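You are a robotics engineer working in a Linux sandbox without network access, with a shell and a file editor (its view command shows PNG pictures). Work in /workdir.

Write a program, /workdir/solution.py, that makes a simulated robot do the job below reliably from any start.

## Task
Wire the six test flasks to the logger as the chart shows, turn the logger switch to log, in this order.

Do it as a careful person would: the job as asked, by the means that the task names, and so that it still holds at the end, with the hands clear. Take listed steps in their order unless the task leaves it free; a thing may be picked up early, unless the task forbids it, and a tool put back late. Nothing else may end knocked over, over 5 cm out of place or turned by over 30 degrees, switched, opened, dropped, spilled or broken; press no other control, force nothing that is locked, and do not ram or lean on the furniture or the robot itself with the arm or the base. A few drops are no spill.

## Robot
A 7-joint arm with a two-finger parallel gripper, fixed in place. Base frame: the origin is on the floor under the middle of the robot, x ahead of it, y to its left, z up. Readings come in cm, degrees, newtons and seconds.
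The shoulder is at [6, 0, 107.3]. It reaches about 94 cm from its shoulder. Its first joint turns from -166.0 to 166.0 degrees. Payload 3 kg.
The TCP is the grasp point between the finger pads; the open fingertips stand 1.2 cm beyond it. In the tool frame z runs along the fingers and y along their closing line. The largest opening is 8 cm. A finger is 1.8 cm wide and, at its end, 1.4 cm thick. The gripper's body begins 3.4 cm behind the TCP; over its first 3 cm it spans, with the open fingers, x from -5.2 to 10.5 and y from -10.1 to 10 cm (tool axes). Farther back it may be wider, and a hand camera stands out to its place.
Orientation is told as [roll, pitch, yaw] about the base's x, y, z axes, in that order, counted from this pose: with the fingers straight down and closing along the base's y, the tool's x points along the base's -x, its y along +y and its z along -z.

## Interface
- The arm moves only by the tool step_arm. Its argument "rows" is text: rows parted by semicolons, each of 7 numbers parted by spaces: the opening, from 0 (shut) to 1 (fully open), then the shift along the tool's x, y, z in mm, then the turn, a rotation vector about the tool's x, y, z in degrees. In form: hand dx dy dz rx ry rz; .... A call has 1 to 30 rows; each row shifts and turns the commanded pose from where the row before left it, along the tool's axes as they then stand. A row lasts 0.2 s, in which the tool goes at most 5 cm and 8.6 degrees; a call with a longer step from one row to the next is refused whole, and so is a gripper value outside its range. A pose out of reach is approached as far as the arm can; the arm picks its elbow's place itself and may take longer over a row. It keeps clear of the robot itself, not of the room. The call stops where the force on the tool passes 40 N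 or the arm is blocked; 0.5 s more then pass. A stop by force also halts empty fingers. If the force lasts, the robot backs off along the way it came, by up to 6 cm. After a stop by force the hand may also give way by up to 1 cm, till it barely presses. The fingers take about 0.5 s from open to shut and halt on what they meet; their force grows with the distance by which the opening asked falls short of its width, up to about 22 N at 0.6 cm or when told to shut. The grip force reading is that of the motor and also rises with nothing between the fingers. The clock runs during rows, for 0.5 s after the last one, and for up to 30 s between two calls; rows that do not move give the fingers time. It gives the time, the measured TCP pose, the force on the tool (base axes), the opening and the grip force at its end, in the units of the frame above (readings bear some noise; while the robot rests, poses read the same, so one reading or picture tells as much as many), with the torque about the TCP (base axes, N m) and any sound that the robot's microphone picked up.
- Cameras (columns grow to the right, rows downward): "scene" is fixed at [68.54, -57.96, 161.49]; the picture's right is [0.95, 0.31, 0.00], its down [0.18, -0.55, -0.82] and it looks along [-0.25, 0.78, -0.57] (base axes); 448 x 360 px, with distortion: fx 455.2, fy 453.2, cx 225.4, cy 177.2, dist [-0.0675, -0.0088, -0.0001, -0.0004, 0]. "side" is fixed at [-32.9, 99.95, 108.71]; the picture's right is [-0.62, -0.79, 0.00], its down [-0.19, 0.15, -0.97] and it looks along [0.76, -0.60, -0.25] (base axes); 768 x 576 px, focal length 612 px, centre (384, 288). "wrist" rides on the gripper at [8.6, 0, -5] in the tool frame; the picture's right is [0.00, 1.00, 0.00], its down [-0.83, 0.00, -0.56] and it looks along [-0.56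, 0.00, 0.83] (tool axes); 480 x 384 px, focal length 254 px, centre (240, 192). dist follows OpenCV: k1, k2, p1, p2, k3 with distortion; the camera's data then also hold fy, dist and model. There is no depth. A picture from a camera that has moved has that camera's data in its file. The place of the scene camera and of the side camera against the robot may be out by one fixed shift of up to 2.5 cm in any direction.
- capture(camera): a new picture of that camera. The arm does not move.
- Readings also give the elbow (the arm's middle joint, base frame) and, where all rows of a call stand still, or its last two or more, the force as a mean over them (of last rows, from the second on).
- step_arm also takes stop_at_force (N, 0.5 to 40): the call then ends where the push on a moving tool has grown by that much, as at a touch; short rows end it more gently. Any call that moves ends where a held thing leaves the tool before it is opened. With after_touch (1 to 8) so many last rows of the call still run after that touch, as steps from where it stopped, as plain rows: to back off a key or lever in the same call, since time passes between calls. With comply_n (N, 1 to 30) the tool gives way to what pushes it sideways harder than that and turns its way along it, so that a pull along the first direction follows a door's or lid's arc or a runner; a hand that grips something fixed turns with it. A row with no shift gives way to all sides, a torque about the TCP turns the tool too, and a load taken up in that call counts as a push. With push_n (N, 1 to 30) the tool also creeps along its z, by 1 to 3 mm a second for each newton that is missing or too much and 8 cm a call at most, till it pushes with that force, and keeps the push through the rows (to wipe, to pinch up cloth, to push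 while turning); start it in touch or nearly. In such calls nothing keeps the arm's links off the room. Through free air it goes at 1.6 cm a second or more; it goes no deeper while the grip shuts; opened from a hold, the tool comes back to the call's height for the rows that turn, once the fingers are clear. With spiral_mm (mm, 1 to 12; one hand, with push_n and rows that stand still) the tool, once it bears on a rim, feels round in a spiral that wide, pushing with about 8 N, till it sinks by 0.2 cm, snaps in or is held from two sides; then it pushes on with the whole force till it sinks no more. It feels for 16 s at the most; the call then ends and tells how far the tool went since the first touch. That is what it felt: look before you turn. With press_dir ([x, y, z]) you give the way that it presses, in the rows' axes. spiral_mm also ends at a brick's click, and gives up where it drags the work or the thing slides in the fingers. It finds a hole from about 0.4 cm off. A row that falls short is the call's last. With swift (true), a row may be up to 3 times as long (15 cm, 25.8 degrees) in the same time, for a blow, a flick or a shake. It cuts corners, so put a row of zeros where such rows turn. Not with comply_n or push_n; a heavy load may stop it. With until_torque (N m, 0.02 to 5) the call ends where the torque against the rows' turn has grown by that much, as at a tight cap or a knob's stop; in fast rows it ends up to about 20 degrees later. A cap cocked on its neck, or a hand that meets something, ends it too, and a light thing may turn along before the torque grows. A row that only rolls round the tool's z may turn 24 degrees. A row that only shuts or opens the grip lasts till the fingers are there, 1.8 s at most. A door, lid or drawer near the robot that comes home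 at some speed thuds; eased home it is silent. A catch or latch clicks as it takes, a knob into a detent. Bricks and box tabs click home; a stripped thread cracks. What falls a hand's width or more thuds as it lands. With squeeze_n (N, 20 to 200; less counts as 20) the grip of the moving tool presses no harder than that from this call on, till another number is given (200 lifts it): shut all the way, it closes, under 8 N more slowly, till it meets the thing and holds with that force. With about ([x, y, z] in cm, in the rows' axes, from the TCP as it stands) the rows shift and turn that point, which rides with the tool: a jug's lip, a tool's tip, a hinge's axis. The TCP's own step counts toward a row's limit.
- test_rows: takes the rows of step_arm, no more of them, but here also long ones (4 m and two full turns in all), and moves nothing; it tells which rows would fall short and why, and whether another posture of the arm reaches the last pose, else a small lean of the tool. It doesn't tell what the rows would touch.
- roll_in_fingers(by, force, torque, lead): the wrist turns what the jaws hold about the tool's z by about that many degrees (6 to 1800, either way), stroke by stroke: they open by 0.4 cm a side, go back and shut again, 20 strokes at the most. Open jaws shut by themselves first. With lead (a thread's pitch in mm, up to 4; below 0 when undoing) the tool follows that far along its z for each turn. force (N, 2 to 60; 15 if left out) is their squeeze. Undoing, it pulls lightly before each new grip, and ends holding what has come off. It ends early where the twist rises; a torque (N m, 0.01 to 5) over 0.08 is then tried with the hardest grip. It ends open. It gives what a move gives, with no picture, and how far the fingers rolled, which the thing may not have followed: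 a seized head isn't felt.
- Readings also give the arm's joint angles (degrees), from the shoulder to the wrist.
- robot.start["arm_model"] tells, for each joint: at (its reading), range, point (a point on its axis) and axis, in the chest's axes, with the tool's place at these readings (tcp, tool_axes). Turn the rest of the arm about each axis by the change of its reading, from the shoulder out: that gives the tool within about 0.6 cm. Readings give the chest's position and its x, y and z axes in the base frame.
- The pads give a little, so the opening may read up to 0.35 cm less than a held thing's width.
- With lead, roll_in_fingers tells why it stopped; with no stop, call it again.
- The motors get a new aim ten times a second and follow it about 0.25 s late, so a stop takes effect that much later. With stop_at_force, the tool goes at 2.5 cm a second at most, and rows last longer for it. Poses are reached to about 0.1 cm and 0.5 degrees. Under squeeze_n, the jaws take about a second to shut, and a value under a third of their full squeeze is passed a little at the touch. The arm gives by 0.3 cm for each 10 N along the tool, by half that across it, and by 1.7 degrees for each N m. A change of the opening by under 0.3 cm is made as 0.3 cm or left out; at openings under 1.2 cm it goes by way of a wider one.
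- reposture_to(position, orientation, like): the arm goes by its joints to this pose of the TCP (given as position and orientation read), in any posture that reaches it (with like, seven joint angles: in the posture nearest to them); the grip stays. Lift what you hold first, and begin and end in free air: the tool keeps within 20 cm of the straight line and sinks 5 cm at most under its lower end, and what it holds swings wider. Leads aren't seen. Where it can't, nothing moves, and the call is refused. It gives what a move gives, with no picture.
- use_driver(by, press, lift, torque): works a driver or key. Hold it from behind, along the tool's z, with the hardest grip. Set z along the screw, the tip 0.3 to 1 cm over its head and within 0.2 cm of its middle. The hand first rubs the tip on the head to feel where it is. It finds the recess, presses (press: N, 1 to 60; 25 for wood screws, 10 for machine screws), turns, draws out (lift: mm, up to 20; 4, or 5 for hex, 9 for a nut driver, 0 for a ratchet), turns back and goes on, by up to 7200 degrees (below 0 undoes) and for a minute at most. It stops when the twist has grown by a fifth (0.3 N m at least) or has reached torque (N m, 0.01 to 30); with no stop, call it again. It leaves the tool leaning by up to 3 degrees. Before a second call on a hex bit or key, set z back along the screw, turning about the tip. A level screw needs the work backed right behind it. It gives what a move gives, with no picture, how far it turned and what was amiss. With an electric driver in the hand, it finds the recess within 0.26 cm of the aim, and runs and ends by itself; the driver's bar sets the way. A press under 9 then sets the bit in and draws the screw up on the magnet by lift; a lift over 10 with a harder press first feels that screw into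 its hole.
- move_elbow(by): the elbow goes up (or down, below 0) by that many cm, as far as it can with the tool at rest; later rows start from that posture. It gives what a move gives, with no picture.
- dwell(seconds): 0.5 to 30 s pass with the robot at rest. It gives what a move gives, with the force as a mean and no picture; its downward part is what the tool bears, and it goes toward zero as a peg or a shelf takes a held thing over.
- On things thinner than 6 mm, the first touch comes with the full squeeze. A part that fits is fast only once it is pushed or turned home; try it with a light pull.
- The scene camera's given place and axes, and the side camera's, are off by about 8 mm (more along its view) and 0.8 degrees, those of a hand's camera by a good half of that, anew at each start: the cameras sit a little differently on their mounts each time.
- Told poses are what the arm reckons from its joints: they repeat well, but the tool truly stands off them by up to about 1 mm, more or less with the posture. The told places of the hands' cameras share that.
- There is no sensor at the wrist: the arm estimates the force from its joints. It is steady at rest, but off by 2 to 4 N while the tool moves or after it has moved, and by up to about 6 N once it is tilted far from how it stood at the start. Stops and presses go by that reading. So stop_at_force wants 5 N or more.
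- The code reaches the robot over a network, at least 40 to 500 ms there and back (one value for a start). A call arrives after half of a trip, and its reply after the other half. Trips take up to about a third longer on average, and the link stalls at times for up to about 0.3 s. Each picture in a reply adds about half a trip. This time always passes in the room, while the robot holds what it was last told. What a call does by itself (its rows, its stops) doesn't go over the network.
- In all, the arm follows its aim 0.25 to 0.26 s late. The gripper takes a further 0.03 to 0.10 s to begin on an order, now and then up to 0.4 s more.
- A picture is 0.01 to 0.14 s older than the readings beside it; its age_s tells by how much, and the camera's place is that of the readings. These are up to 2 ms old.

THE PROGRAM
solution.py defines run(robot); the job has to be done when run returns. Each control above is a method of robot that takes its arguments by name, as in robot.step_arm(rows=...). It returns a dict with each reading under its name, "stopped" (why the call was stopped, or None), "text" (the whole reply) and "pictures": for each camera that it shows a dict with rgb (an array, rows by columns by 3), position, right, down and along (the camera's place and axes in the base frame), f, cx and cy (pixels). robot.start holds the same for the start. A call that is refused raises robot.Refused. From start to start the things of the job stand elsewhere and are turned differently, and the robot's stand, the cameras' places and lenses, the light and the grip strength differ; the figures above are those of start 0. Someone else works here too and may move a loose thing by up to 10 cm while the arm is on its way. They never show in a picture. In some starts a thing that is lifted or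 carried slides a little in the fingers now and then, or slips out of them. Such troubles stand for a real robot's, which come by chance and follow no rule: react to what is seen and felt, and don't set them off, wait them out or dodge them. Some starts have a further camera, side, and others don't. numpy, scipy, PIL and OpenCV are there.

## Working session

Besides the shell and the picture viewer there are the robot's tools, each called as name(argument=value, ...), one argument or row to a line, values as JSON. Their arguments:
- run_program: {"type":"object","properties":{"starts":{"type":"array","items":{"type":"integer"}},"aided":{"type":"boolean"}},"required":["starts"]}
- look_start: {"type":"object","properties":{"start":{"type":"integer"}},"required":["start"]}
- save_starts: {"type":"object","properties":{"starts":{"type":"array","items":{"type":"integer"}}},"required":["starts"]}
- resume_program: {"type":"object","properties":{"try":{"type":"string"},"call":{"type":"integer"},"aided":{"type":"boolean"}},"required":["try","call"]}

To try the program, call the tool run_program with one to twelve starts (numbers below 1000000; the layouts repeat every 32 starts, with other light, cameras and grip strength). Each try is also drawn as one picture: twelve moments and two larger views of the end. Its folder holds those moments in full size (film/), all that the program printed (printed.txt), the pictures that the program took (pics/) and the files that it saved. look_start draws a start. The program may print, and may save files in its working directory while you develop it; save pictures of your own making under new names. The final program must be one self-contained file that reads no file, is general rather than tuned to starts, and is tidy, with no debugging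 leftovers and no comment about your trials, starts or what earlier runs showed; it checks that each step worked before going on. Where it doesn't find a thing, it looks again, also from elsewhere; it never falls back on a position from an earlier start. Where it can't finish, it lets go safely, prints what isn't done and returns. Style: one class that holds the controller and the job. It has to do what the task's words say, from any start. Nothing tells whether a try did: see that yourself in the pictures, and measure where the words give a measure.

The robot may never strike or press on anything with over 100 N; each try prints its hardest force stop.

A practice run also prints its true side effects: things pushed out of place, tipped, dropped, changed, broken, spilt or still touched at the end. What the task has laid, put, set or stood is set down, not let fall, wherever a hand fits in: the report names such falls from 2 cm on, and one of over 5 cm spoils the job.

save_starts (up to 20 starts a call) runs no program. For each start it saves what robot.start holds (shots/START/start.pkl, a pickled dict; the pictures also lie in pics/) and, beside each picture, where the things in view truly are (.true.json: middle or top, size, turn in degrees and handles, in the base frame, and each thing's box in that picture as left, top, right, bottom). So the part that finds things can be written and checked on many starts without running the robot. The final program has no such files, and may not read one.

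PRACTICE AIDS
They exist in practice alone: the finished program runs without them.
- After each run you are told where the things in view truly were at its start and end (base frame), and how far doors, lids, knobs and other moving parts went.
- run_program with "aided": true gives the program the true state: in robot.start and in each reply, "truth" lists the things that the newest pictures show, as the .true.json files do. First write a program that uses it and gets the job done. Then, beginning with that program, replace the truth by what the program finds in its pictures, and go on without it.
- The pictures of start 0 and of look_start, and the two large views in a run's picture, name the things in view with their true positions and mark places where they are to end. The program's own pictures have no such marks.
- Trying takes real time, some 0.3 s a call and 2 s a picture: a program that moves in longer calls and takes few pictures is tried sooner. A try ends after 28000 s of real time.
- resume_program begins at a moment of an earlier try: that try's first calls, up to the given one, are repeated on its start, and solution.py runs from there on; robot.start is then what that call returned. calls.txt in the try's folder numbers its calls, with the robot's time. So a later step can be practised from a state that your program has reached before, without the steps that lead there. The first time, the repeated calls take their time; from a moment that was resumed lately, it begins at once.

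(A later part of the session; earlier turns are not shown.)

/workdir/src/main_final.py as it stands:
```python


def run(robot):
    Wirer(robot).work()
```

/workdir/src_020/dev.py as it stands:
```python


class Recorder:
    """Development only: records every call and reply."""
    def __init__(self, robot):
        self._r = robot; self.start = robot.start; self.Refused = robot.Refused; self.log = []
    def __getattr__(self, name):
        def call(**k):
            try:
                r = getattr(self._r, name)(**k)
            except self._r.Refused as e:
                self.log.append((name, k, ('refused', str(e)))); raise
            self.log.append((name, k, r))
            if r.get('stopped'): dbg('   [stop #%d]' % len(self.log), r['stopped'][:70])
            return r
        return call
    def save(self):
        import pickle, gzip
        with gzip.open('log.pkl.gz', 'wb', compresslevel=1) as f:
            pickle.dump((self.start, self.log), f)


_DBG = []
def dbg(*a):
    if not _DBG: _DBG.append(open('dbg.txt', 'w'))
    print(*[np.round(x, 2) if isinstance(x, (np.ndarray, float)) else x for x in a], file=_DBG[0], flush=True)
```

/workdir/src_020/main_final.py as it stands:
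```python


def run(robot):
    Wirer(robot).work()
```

run_program(
  starts=[174,175,176,177,178,179,180,181,182,183,184,197],
)

```text
start 174: the program ran to its end; ended at 483 s after 279 calls; force stops 0; side effects: none; picture: runs/025_start174/film.png
truly, at the start (base frame, cm): red lead middle [0.7, 43.7, 71.1]; red plug middle [-7.1, 64.3, 73.6], turned -32.0 degrees; red plug middle [26.5, 43.6, 73.6], turned -32.0 degrees; yellow lead middle [4.4, 42.3, 73.2]; yellow plug middle [4.5, 61.6, 73.7], turned -53.0 degrees; yellow plug middle [22.8, 36.4, 73.6], turned -54.0 degrees; green lead middle [7.2, 54.1, 73.3]; green plug middle [5.2, 68.1, 73.6], turned -45.0 degrees; green plug middle [21.2, 52.1, 73.6], turned -45.0 degrees; blue lead middle [35.4, 19.4, 73.4]; blue plug middle [48.0, 13.5, 73.7], turned -59.0 degrees; blue plug middle [37.3, 34.0, 73.6], turned -56.0 degrees; white lead middle [39.2, 19.5, 73.2]; white plug middle [58.4, 17.1, 73.6], turned -43.0 degrees; white plug middle [35.2, 37.5, 73.6], turned -49.0 degrees; orange lead middle [31.5, 16.3, 73.2]
truly, at the end (base frame, cm): red lead middle [6.9, 55.3, 77.2]; red plug middle [8.0, 74.5, 88.0], turned -45.0 degrees; red plug middle [30.0, 52.6, 77.0], turned -45.0 degrees; yellow lead middle [16.2, 53.1, 77.5]; yellow plug middle [14.1, 68.5, 88.0], turned -45.0 degrees; yellow plug middle [32.8, 49.8, 77.0], turned -45.0 degrees; green lead middle [16.5, 53.8, 79.2]; green plug middle [20.1, 62.5, 88.0], turned -46.0 degrees; green plug middle [27.2, 55.4, 77.0], turned -45.0 degrees; blue lead middle [38.8, 30.5, 80.2]; blue plug middle [48.4, 34.2, 88.0], turned -45.0 degrees; blue plug middle [41.3, 41.3, 77.0], turned -45.0 degrees; white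 lead middle [37.9, 29.3, 78.5]; white plug middle [54.4, 28.2, 88.0], turned -45.0 degrees; white plug middle [35.6, 46.9, 77.0], turned -45.0 degrees; orange lead middle [39.5, 22.8, 77.1]
All six flasks are wired and the logger is switched to LOG.

start 175: the program ran to its end; ended at 477 s after 241 calls; force stops 0; side effects: none; picture: runs/025_start175/film.png
truly, at the start (base frame, cm): red lead middle [13.3, 51.8, 71.4]; red plug middle [8.8, 75.4, 73.6], turned -45.0 degrees; red plug middle [36.9, 47.6, 73.6], turned -45.0 degrees; yellow lead middle [16.4, 57.8, 73.2]; yellow plug middle [15.0, 77.0, 73.6], turned -50.0 degrees; yellow plug middle [35.1, 53.3, 73.6], turned -50.0 degrees; green lead middle [17.5, 59.5, 73.3]; green plug middle [16.4, 73.7, 73.6], turned -49.0 degrees; green plug middle [31.4, 56.6, 73.6], turned -49.0 degrees; blue lead middle [53.8, 26.6, 73.3]; blue plug middle [67.9, 25.5, 73.6], turned -41.0 degrees; blue plug middle [50.9, 40.4, 73.6], turned -41.0 degrees; white lead middle [51.4, 25.0, 73.2]; white plug middle [70.6, 22.7, 73.6], turned -43.0 degrees; white plug middle [47.9, 44.0, 73.6], turned -43.0 degrees; orange lead middle [48.8, 20.5, 73.2]
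truly, at the end (base frame, cm): red lead middle [22.6, 60.8, 77.3]; red plug middle [22.2, 81.6, 88.0], turned -46.0 degrees; red plug middle [44.1, 59.7, 77.0], turned -45.0 degrees; yellow lead middle [30.3, 59.8, 77.7]; yellow plug middle [28.2, 75.6, 88.0], turned -45.0 degrees; yellow plug middle [47.0, 56.9, 77.0], turned -45.0 degrees; green lead middle [30.6, 60.7, 79.3]; green plug middle [34.2, 69.6, 88.0], turned -45.0 degrees; green plug middle [41.3, 62.5, 77.0], turned -45.0 degrees; blue lead middle [53.0, 37.6, 80.1]; blue plug middle [62.5, 41.3, 88.0], turned -45.0 degrees; blue plug middle [55.4, 48.4, 77.0], turned -45.0 degrees; white lead middle [52.1, 36.5, 78.2]; white plug middle [68.5, 35.3, 88.0], turned -45.0 degrees; white plug middle [49.8, 54.0, 77.0], turned -45.0 degrees; orange lead middle [54.2, 29.1, 77.3]
All six flasks are wired and the logger is switched to LOG.

start 176: the program ran to its end; ended at 596 s after 278 calls; force stops 0; side effects: none; picture: runs/025_start176/film.png
truly, at the start (base frame, cm): red lead middle [30.3, 17.9, 73.2]; red plug middle [23.7, 41.4, 73.6], turned -39.0 degrees; red plug middle [54.6, 16.8, 73.6], turned -39.0 degrees; yellow lead middle [30.8, 34.8, 73.3]; yellow plug middle [33.4, 54.7, 73.6], turned -64.0 degrees; yellow plug middle [47.0, 26.7, 73.6], turned -64.0 degrees; green lead middle [39.5, 22.9, 73.3]; green plug middle [34.8, 36.2, 73.6], turned -34.0 degrees; green plug middle [53.6, 23.6, 73.6], turned -34.0 degrees; blue lead middle [69.2, -12.6, 73.4]; blue plug middle [82.2, -8.5, 73.6], turned -18.0 degrees; blue plug middle [62.7, -0.4, 73.6], turned -25.0 degrees; white lead middle [64.3, -9.0, 73.3]; white plug middle [83.0, -13.9, 73.6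], turned -50.0 degrees; white plug middle [63.2, 10.1, 73.6], turned -52.0 degrees; orange lead middle [64.0, -7.8, 73.3]
truly, at the end (base frame, cm): red lead middle [36.7, 29.3, 76.1]; red plug middle [36.3, 46.2, 88.0], turned -45.0 degrees; red plug middle [58.3, 24.3, 77.0], turned -45.0 degrees; yellow lead middle [44.8, 23.2, 78.5]; yellow plug middle [42.3, 40.2, 88.0], turned -45.0 degrees; yellow plug middle [61.1, 21.5, 77.0], turned -45.0 degrees; green lead middle [44.7, 24.9, 79.9]; green plug middle [48.4, 34.2, 88.0], turned -45.0 degrees; green plug middle [55.4, 27.1, 77.0], turned -45.0 degrees; blue lead middle [67.1, 2.2, 80.2]; blue plug middle [76.7, 5.9, 88.0], turned -45.0 degrees; blue plug middle [69.6, 13.0, 77.0], turned -45.0 degrees; white lead middle [66.3, 1.1, 78.2]; white plug middle [82.7, -0.1, 88.0], turned -45.0 degrees; white plug middle [63.9, 18.7, 77.0], turned -45.0 degrees; orange lead middle [67.5, -5.4, 77.5]
All six flasks are wired and the logger is switched to LOG.

start 177: the program ran to its end; ended at 442 s after 251 calls; force stops 0; side effects: none; picture: runs/025_start177/film.png
truly, at the start (base frame, cm): red lead middle [9.5, 58.2, 73.2]; red plug middle [6.8, 82.2, 73.6], turned -48.0 degrees; red plug middle [33.0, 52.6, 73.6], turned -50.0 degrees; yellow lead middle [10.9, 53.8, 73.4]; yellow plug middle [5.3, 73.3, 73.6], turned -30.0 degrees; yellow plug middle [28.9, 53.7, 73.6], turned -32.0 degrees; green lead middle [11.3, 58.7, 73.3]; green plug middle [10.8, 72.9, 73.6], turned -51.0 degrees; green plug middle [25.0, 55.2, 73.6], turned -51.0 degrees; blue lead middle [46.3, 31.7, 73.3]; blue plug middle [59.8, 27.4, 73.6], turned -54.0 degrees; blue plug middle [46.6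, 45.9, 73.6], turned -55.0 degrees; white lead middle [44.4, 23.6, 73.2]; white plug middle [63.7, 22.8, 73.6], turned -39.0 degrees; white plug middle [39.4, 42.2, 73.6], turned -39.0 degrees; orange lead middle [40.4, 23.1, 73.2]
truly, at the end (base frame, cm): red lead middle [14.6, 61.9, 77.2]; red plug middle [15.1, 81.6, 88.0], turned -45.0 degrees; red plug middle [37.1, 59.7, 77.0], turned -45.0 degrees; yellow lead middle [22.3, 58.9, 78.7]; yellow plug middle [21.1, 75.6, 88.0], turned -45.0 degrees; yellow plug middle [39.9, 56.8, 77.0], turned -45.0 degrees; green lead middle [23.4, 60.0, 80.3]; green plug middle [27.1, 69.6, 88.0], turned -45.0 degrees; green plug middle [34.2, 62.5, 77.0], turned -45.0 degrees; blue lead middle [46.3, 37.6, 79.6]; blue plug middle [55.4, 41.3, 88.0], turned -45.0 degrees; blue plug middle [48.4, 48.4, 77.0], turned -45.0 degrees; white lead middle [45.3, 37.1, 78.1]; white plug middle [61.4, 35.3, 88.0], turned -45.0 degrees; white plug middle [42.7, 54.0, 77.0], turned -45.0 degrees; orange lead middle [48.0, 29.7, 76.6]
All six flasks are wired and the logger is switched to LOG.

start 178: the program ran to its end; ended at 483 s after 244 calls; force stops 0; side effects: none; picture: runs/025_start178/film.png
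truly, at the start (base frame, cm): red lead middle [20.4, 46.0, 72.0]; red plug middle [10.9, 70.9, 73.6], turned -21.0 degrees; red plug middle [42.3, 46.4, 73.6], turned -30.0 degrees; yellow lead middle [23.0, 46.0, 73.2]; yellow plug middle [23.1, 65.3, 73.6], turned -54.0 degrees; yellow plug middle [41.2, 40.0, 73.6], turned -53.0 degrees; green lead middle [33.7, 52.1, 73.3]; green plug middle [29.1, 64.9, 73.6], turned -32.0 degrees; green plug middle [48.5, 53.1, 73.6], turned -34.0 degrees; blue lead middle [55.3, 26.1, 73.3]; blue plug middle [68.8, 21.9, 73.6], turned -54.0 degrees; blue plug middle [55.4, 40.2, 73.6], turned -54.0 degrees; white lead middle [52.1, 21.8, 73.2]; white plug middle [70.9, 17.5, 73.6], turned -49.0 degrees; white plug middle [50.6, 41.0, 73.6], turned -49.0 degrees; orange lead middle [52.4, 20.2, 73.2]
truly, at the end (base frame, cm): red lead middle [27.8, 57.7, 77.8]; red plug middle [25.7, 78.1, 88.0], turned -45.0 degrees; red plug middle [47.7, 56.1, 77.0], turned -45.0 degrees; yellow lead middle [32.5, 55.5, 78.3]; yellow plug middle [31.7, 72.1, 88.0], turned -45.0 degrees; yellow plug middle [50.5, 53.3, 77.0], turned -45.0 degrees; green lead middle [33.4, 56.9, 80.7]; green plug middle [37.7, 66.0, 88.0], turned -45.0 degrees; green plug middle [44.8, 59.0, 77.0], turned -45.0 degrees; blue lead middle [57.1, 34.1, 79.4]; blue plug middle [66.0, 37.8, 88.0], turned -45.0 degrees; blue plug middle [59.0, 44.8, 77.0], turned -45.0 degrees; white lead middle [55.9, 33.5, 78.1]; white plug middle [72.1, 31.7, 88.0], turned -45.0 degrees; white plug middle [53.3, 50.5, 77.0], turned -45.0 degrees; orange lead middle [57.3, 26.0, 77.3]
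All six flasks are wired and the logger is switched to LOG.

start 179: the program ran to its end; ended at 383 s after 230 calls; force stops 0; side effects: none; picture: runs/025_start179/film.png
truly, at the start (base frame, cm): red lead middle [11.7, 54.0, 71.9]; red plug middle [10.4, 78.0, 73.6], turned -51.0 degrees; red plug middle [35.1, 47.1, 73.6], turned -51.0 degrees; yellow lead middle [17.9, 55.8, 73.2]; yellow plug middle [12.5, 74.3, 73.6], turned -37.0 degrees; yellow plug middle [37.2, 55.4, 73.6], turned -37.0 degrees; green lead middle [17.6, 61.5, 73.3]; green plug middle [19.8, 75.5, 73.6], turned -62.0 degrees; green plug middle [30.3, 55.4, 73.6], turned -62.0 degrees; blue lead middle [54.7, 25.6, 73.4]; blue plug middle [68.1, 26.3, 73.6], turned -31.0 degrees; blue plug middle [51.7, 39.0, 73.6], turned -42.0 degrees; white lead middle [46.4, 33.3, 73.3]; white plug middle [65.9, 29.8, 73.6], turned -45.0 degrees; white plug middle [43.3, 51.6, 73.6], turned -51.0 degrees; orange lead middle [42.0, 24.5, 72.5]
truly, at the end (base frame, cm): red lead middle [22.5, 60.9, 77.3]; red plug middle [22.2, 81.6, 88.0], turned -45.0 degrees; red plug middle [44.1, 59.7, 77.0], turned -45.0 degrees; yellow lead middle [29.5, 59.2, 78.2]; yellow plug middle [28.2, 75.6, 88.0], turned -45.0 degrees; yellow plug middle [47.0, 56.9, 77.0], turned -45.0 degrees; green lead middle [30.5, 60.0, 80.3]; green plug middle [34.2, 69.6, 88.0], turned -45.0 degrees; green plug middle [41.3, 62.5, 77.0], turned -45.0 degrees; blue lead middle [53.0, 37.6, 80.1]; blue plug middle [62.5, 41.3, 88.0], turned -45.0 degrees; blue plug middle [55.4, 48.4, 77.0], turned -45.0 degrees; white lead middle [52.1, 36.3, 78.5]; white plug middle [68.5, 35.3, 88.0],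 turned -45.0 degrees; white plug middle [49.8, 54.0, 77.0], turned -45.0 degrees; orange lead middle [53.2, 30.3, 77.2]
All six flasks are wired and the logger is switched to LOG.

start 180: the program ran to its end; ended at 414 s after 242 calls; force stops 0; side effects: none; picture: runs/025_start180/film.png
truly, at the start (base frame, cm): red lead middle [6.7, 55.8, 73.2]; red plug middle [6.9, 80.1, 73.6], turned -55.0 degrees; red plug middle [29.7, 47.9, 73.6], turned -55.0 degrees; yellow lead middle [9.9, 57.3, 73.2]; yellow plug middle [8.8, 76.5, 73.6], turned -51.0 degrees; yellow plug middle [28.6, 52.5, 73.6], turned -51.0 degrees; green lead middle [15.3, 59.3, 73.3]; green plug middle [11.6, 73.0, 73.6], turned -38.0 degrees; green plug middle [29.4, 59.0, 73.6], turned -38.0 degrees; blue lead middle [48.3, 30.9, 73.3]; blue plug middle [62.0, 27.4, 73.6], turned -51.0 degrees; blue plug middle [47.8, 45.0, 73.6], turned -51.0 degrees; white lead middle [39.9, 24.7, 73.2]; white plug middle [58.1, 18.1, 73.6], turned -56.0 degrees; white plug middle [40.8, 44.0, 73.6], turned -56.0 degrees; orange lead middle [41.6, 22.0, 73.2]
truly, at the end (base frame, cm): red lead middle [14.7, 61.8, 77.3]; red plug middle [15.1, 81.6, 88.0], turned -46.0 degrees; red plug middle [37.0, 59.7, 77.0], turned -45.0 degrees; yellow lead middle [22.4, 59.2, 78.2]; yellow plug middle [21.1, 75.6, 88.0], turned -45.0 degrees; yellow plug middle [39.9, 56.9, 77.0], turned -45.0 degrees; green lead middle [23.4, 60.0, 80.3]; green plug middle [27.1, 69.6, 88.0], turned -45.0 degrees; green plug middle [34.2, 62.5, 77.0], turned -45.0 degrees; blue lead middle [45.9, 37.6, 80.2]; blue plug middle [55.4, 41.3, 88.0], turned -45.0 degrees; blue plug middle [48.4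, 48.4, 77.0], turned -45.0 degrees; white lead middle [45.0, 36.5, 78.2]; white plug middle [61.4, 35.3, 88.0], turned -45.0 degrees; white plug middle [42.7, 54.0, 77.0], turned -45.0 degrees; orange lead middle [47.3, 29.0, 77.3]
All six flasks are wired and the logger is switched to LOG.

start 181: the program ran to its end; ended at 479 s after 255 calls; force stops 0; side effects: none; picture: runs/025_start181/film.png
truly, at the start (base frame, cm): red lead middle [19.9, 49.6, 73.2]; red plug middle [13.4, 73.1, 73.6], turned -39.0 degrees; red plug middle [44.2, 48.3, 73.6], turned -39.0 degrees; yellow lead middle [19.9, 51.9, 73.2]; yellow plug middle [17.2, 71.0, 73.6], turned -46.0 degrees; yellow plug middle [38.9, 48.7, 73.6], turned -46.0 degrees; green lead middle [21.7, 54.5, 73.3]; green plug middle [21.3, 68.7, 73.6], turned -52.0 degrees; green plug middle [35.4, 50.9, 73.6], turned -52.0 degrees; blue lead middle [51.6, 18.7, 73.5]; blue plug middle [65.0, 17.8, 73.6], turned -37.0 degrees; blue plug middle [49.6, 32.5, 73.6], turned -45.0 degrees; white lead middle [52.8, 18.8, 73.2]; white plug middle [72.2, 17.9, 73.6], turned -38.0 degrees; white plug middle [47.1, 36.3, 73.6], turned -45.0 degrees; orange lead middle [47.5, 14.4, 73.2]
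truly, at the end (base frame, cm): red lead middle [23.1, 53.5, 77.1]; red plug middle [22.2, 74.5, 88.0], turned -45.0 degrees; red plug middle [44.1, 52.6, 77.0], turned -45.0 degrees; yellow lead middle [29.3, 52.1, 78.5]; yellow plug middle [28.2, 68.5, 88.0], turned -45.0 degrees; yellow plug middle [46.9, 49.8, 77.0], turned -45.0 degrees; green lead middle [30.5, 52.9, 80.3]; green plug middle [34.2, 62.5, 88.0], turned -45.0 degrees; green plug middle [41.3, 55.4, 77.0], turned -45.0 degrees; blue lead middle [53.6, 30.6, 79.4]; blue plug middle [62.5, 34.2, 88.0], turned -45.0 degrees; blue plug middle [55.4, 41.3, 77.0], turned -45.0 degrees; white lead middle [52.4, 30.1, 78.0]; white plug middle [68.5, 28.2, 88.0], turned -45.0 degrees; white plug middle [49.8, 46.9, 77.0], turned -45.0 degrees; orange lead middle [54.2, 22.1, 77.3]
All six flasks are wired and the logger is switched to LOG.

start 182: the program ran to its end; ended at 385 s after 241 calls; force stops 0; side effects: none; picture: runs/025_start182/film.png
truly, at the start (base frame, cm): red lead middle [13.1, 54.0, 72.5]; red plug middle [11.1, 78.2, 73.6], turned -50.0 degrees; red plug middle [36.7, 48.1, 73.6], turned -50.0 degrees; yellow lead middle [14.8, 55.2, 73.2]; yellow plug middle [13.0, 74.4, 73.6], turned -48.0 degrees; yellow plug middle [33.7, 51.2, 73.6], turned -48.0 degrees; green lead middle [19.1, 56.4, 73.3]; green plug middle [16.2, 70.3, 73.6], turned -41.0 degrees; green plug middle [33.2, 55.3, 73.6], turned -41.0 degrees; blue lead middle [53.2, 31.3, 73.3]; blue plug middle [66.6, 26.8, 73.6], turned -55.0 degrees; blue plug middle [53.8, 45.5, 73.6], turned -55.0 degrees; white lead middle [49.9, 26.3, 73.2]; white plug middle [68.9, 23.3, 73.6],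 turned -45.0 degrees; white plug middle [47.0, 45.4, 73.6], turned -45.0 degrees; orange lead middle [46.8, 25.5, 73.2]
truly, at the end (base frame, cm): red lead middle [21.9, 61.5, 77.3]; red plug middle [22.2, 81.6, 88.0], turned -45.0 degrees; red plug middle [44.1, 59.7, 77.0], turned -45.0 degrees; yellow lead middle [29.5, 59.2, 78.2]; yellow plug middle [28.2, 75.6, 88.0], turned -45.0 degrees; yellow plug middle [46.9, 56.9, 77.0], turned -45.0 degrees; green lead middle [30.5, 60.0, 80.3]; green plug middle [34.2, 69.6, 88.0], turned -45.0 degrees; green plug middle [41.3, 62.5, 77.0], turned -45.0 degrees; blue lead middle [53.0, 37.6, 80.1]; blue plug middle [62.5, 41.3, 88.0], turned -45.0 degrees; blue plug middle [55.4, 48.4, 77.0], turned -45.0 degrees; white lead middle [52.2, 36.5, 78.2]; white plug middle [68.5, 35.3, 88.0], turned -45.0 degrees; white plug middle [49.8, 54.0, 77.0], turned -45.0 degrees; orange lead middle [53.6, 29.7, 77.3]
All six flasks are wired and the logger is switched to LOG.

start 183: the program ran to its end; ended at 471 s after 252 calls; force stops 0; side effects: none; picture: runs/025_start183/film.png
truly, at the start (base frame, cm): red lead middle [19.9, 52.2, 73.2]; red plug middle [16.9, 76.4, 73.6], turned -47.0 degrees; red plug middle [43.8, 47.5, 73.6], turned -47.0 degrees; yellow lead middle [19.7, 51.9, 73.2]; yellow plug middle [17.9, 71.0, 73.6], turned -49.0 degrees; yellow plug middle [38.5, 47.6, 73.6], turned -49.0 degrees; green lead middle [28.6, 54.2, 73.3]; green plug middle [24.2, 67.6, 73.6], turned -35.0 degrees; green plug middle [42.7, 54.6, 73.6], turned -35.0 degrees; blue lead middle [54.3, 19.8, 73.3]; blue plug middle [68.5, 19.3, 73.6], turned -39.0 degrees; blue plug middle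 [50.8, 33.6, 73.6], turned -39.0 degrees; white lead middle [52.1, 21.1, 73.2]; white plug middle [70.8, 16.4, 73.6], turned -50.0 degrees; white plug middle [51.0, 40.4, 73.6], turned -51.0 degrees; orange lead middle [51.2, 17.7, 73.2]
truly, at the end (base frame, cm): red lead middle [26.9, 58.7, 77.8]; red plug middle [25.7, 78.1, 88.0], turned -45.0 degrees; red plug middle [47.7, 56.1, 77.0], turned -45.0 degrees; yellow lead middle [32.5, 55.6, 78.2]; yellow plug middle [31.7, 72.0, 88.0], turned -45.0 degrees; yellow plug middle [50.5, 53.3, 77.0], turned -45.0 degrees; green lead middle [34.0, 56.4, 80.3]; green plug middle [37.7, 66.0, 88.0], turned -45.0 degrees; green plug middle [44.8, 59.0, 77.0], turned -45.0 degrees; blue lead middle [57.1, 34.1, 79.4]; blue plug middle [66.0, 37.8, 88.0], turned -45.0 degrees; blue plug middle [59.0, 44.8, 77.0], turned -45.0 degrees; white lead middle [55.8, 33.6, 78.1]; white plug middle [72.0, 31.7, 88.0], turned -45.0 degrees; white plug middle [53.3, 50.5, 77.0], turned -45.0 degrees; orange lead middle [57.8, 25.5, 77.3]
All six flasks are wired and the logger is switched to LOG.

start 184: the program ran to its end; ended at 461 s after 257 calls; force stops 0; side effects: none; picture: runs/025_start184/film.png
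truly, at the start (base frame, cm): red lead middle [6.7, 43.7, 73.2]; red plug middle [0.5, 67.2, 73.6], turned -39.0 degrees; red plug middle [31.0, 42.2, 73.6], turned -39.0 degrees; yellow lead middle [6.1, 45.5, 73.2]; yellow plug middle [4.3, 64.7, 73.6], turned -49.0 degrees; yellow plug middle [24.9, 41.4, 73.6], turned -49.0 degrees; green lead middle [13.1, 47.7, 73.3]; green plug middle [7.1, 60.6, 73.6], turned -29.0 degrees; green plug middle [27.1, 49.7, 73.6], turned -29.0 degrees; blue lead middle [43.3, 19.9, 73.3]; blue plug middle [56.9, 16.1, 73.6], turned -52.0 degrees; blue plug middle [43.0, 34.1, 73.6], turned -52.0 degrees; white lead middle [38.2, 12.3, 73.2]; white plug middle [57.2, 9.7, 73.6], turned -44.0 degrees; white plug middle [35.1, 31.4, 73.6], turned -42.0 degrees; orange lead middle [39.7, 15.2, 73.4]
truly, at the end (base frame, cm): red lead middle [12.0, 50.2, 77.2]; red plug middle [11.6, 71.0, 88.0], turned -45.0 degrees; red plug middle [33.5, 49.1, 77.0], turned -45.0 degrees; yellow lead middle [18.9, 48.2, 78.7]; yellow plug middle [17.6, 65.0, 88.0], turned -45.0 degrees; yellow plug middle [36.3, 46.2, 77.0], turned -45.0 degrees; green lead middle [19.9, 49.4, 80.2]; green plug middle [23.6, 59.0, 88.0], turned -46.0 degrees; green plug middle [30.7, 51.9, 77.0], turned -45.0 degrees; blue lead middle [42.4, 27.0, 80.2]; blue plug middle [51.9, 30.7, 88.0], turned -45.0 degrees; blue plug middle [44.8, 37.8, 77.0], turned -45.0 degrees; white lead middle [41.3, 25.8, 78.6]; white plug middle [57.9, 24.7, 88.0], turned -45.0 degrees; white plug middle [39.2, 43.4, 77.0], turned -45.0 degrees; orange lead middle [42.7, 19.7, 77.2]
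All six flasks are wired and the logger is switched to LOG.

start 197: the program ran to its end; ended at 450 s after 275 calls; force stops 0; side effects: none; picture: runs/025_start197/film.png
truly, at the start (base frame, cm): red lead middle [16.9, 58.0, 73.4]; red plug middle [14.7, 82.6, 73.6], turned -49.0 degrees; red plug middle [40.1, 52.5, 73.6], turned -50.0 degrees; yellow lead middle [20.5, 52.0, 73.2]; yellow plug middle [22.4, 71.1, 73.6], turned -59.0 degrees; yellow plug middle [38.4, 44.5, 73.6], turned -62.0 degrees; green lead middle [17.1, 55.0, 73.5]; green plug middle [15.1, 69.5, 73.6], turned -42.0 degrees; green plug middle [30.5, 52.8, 73.6], turned -42.0 degrees; blue lead middle [48.2, 24.5, 73.5]; blue plug middle [62.0, 21.9, 73.7], turned -47.0 degrees; blue plug middle [46.8, 38.8, 73.7], turned -46.0 degrees; white lead middle [50.9, 29.2, 73.2]; white plug middle [69.5, 24.1, 73.6], turned -52.0 degrees; white plug middle [50.2, 48.4, 73.6], turned -52.0 degrees; orange lead middle [49.2, 25.7, 73.3]
truly, at the end (base frame, cm): red lead middle [22.8, 63.1, 77.8]; red plug middle [22.2, 81.6, 88.0], turned -45.0 degrees; red plug middle [44.1, 59.7, 77.0], turned -45.0 degrees; yellow lead middle [29.0, 59.3, 78.1]; yellow plug middle [28.2, 75.6, 88.0], turned -45.0 degrees; yellow plug middle [47.0, 56.9, 77.0], turned -45.0 degrees; green lead middle [30.5, 60.0, 80.1]; green plug middle [34.2, 69.6, 88.0], turned -45.0 degrees; green plug middle [41.3, 62.5, 77.0], turned -45.0 degrees; blue lead middle [53.2, 37.5, 79.9]; blue plug middle [62.5, 41.3, 88.0], turned -45.0 degrees; blue plug middle [55.4, 48.4, 77.0], turned -45.0 degrees; white lead middle [52.7, 36.5, 78.5]; white plug middle [68.5, 35.3, 88.0],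 turned -45.0 degrees; white plug middle [49.8, 54.0, 77.0], turned -45.0 degrees; orange lead middle [55.3, 31.0, 78.9]
All six flasks are wired and the logger is switched to LOG.
```

```bash
cd /workdir && cp solution.py good_025_dev.py && python3 summ.py 025 8 | cut -c1-130
```

```text
025_start174 ['RESULT [] tries 13 moves 1'] ok
     @161 red A t0: HARDER [-0.14 0.04 0. ] [-1.4, -6.0, -0.7] snap
     @211 orange F t0: HARDER [-0.08 -0.01 0.06] [-3.3, -0.4, -1.3] None
     @211 orange F t0: HARDER [-0.07 -0.02 0.04] [-3.8, 0.2, -0.9] None
     @211 orange F t0: HARDER [ 0.01 -0.03 0.03] [-5.7, -4.0, 1.0] None
025_start175 ['RESULT [] tries 12 moves 1'] ok
025_start176 ['RESULT [] tries 12 moves 4'] ok
     TOW yellow: SNAGGED [-12.13 32.73 3.41] [2.8, 5.1, 3.0]
025_start177 ['RESULT [] tries 12 moves 1'] ok
     @113 STEREO 119 orange [-8.77 -4.12 0.66 -5.66 -1.43 0. ] 0.57
025_start178 ['RESULT [] tries 12 moves 1'] ok
     @80 green 1 t0: DRAW 86
025_start179 ['RESULT [] tries 12 moves 0'] ok
025_start180 ['RESULT [] tries 12 moves 1'] ok
025_start181 ['RESULT [] tries 12 moves 2'] ok
025_start182 ['RESULT [] tries 12 moves 1'] ok
025_start183 ['RESULT [] tries 12 moves 2'] ok
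025_start184 ['RESULT [] tries 12 moves 2'] ok
025_start197 ['RESULT [] tries 13 moves 3'] ok
     @171 red A t0 cost 0.52
     @203 white E t0: hover 206 None None
     @203 STEREO 212 white [ -8.51 -36.76 0.71 -16.99 -7.78 0. ] 0.8
     @241 white E t1 cost 0.7
     @241 white E t1: hover 244 None None
```

```bash
cd /workdir && ls && cat build.sh && wc -l src/*
```

```text
D.pkl
H.pkl
I.pkl
I2.pkl
K.pkl
R.pkl
S.pkl
S2.pkl
X.pkl
X2.pkl
__pycache__
ba0.pkl
ba0.py
build.sh
coarse0.py
core.py
e1.py
e2.py
e3.py
e4.py
e5.py
ed.py
fix0.pkl
good_015_dev.py
good_021_dev.py
good_024_dev.py
good_025_dev.py
h1.py
h2.py
h3.py
h4.py
lib0.py
m.png
mkresume.py
mont.py
pics
rp.py
runs
s2.py
shots
show.py
solution.py
src
src_020
start0
summ.py
t1.py
t10.py
t11.py
t12.py
t13.py
t14.py
t15.py
t16.py
t17.py
t18.py
t19.py
t2.py
t20.py
t21.py
t22.py
t23.py
t24.py
t25.py
t26.py
t27.py
t28.py
t29.py
t3.py
t30.py
t31.py
t32.py
t33.py
t34.py
t35.py
t36.py
t37.py
t38.py
t39.py
t4.py
t40.py
t41.py
t42.py
t43.py
t5.py
t6.py
t7.py
t8.py
t9.py
v
#!/bin/bash
# build.sh main  -> solution.py
cd /workdir
if [ "$1" = final ]; then cat src/[0-9]*.py src/main_final.py | grep -v -E '^\s*dbg\(|# dev$' | python3 -c "
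import re,sys
sys.stdout.write(re.sub(r'\n\n\n+(    \S)', r'\n\n\1', sys.stdin.read()))" > solution.py
else cat src/[0-9]*.py src/dev.py src/main_$1.py > solution.py; fi
(cat src/[0-9]*.py; echo; echo 'def dbg(*a): pass') > core.py
python3 -m py_compile solution.py
  106 src/00_head.py
  108 src/10_motion.py
   56 src/20_camera.py
  175 src/30_rig.py
   95 src/35_chart.py
  148 src/40_plugs.py
   49 src/45_held.py
   58 src/47_cables.py
  241 src/50_plan.py
  378 src/60_job.py
   26 src/dev.py
   35 src/main_fault.py
    4 src/main_final.py
   71 src/main_first.py
    7 src/main_job.py
   18 src/main_probe.py
   11 src/main_resume.py
   12 src/main_survey.py
 1598 total
```

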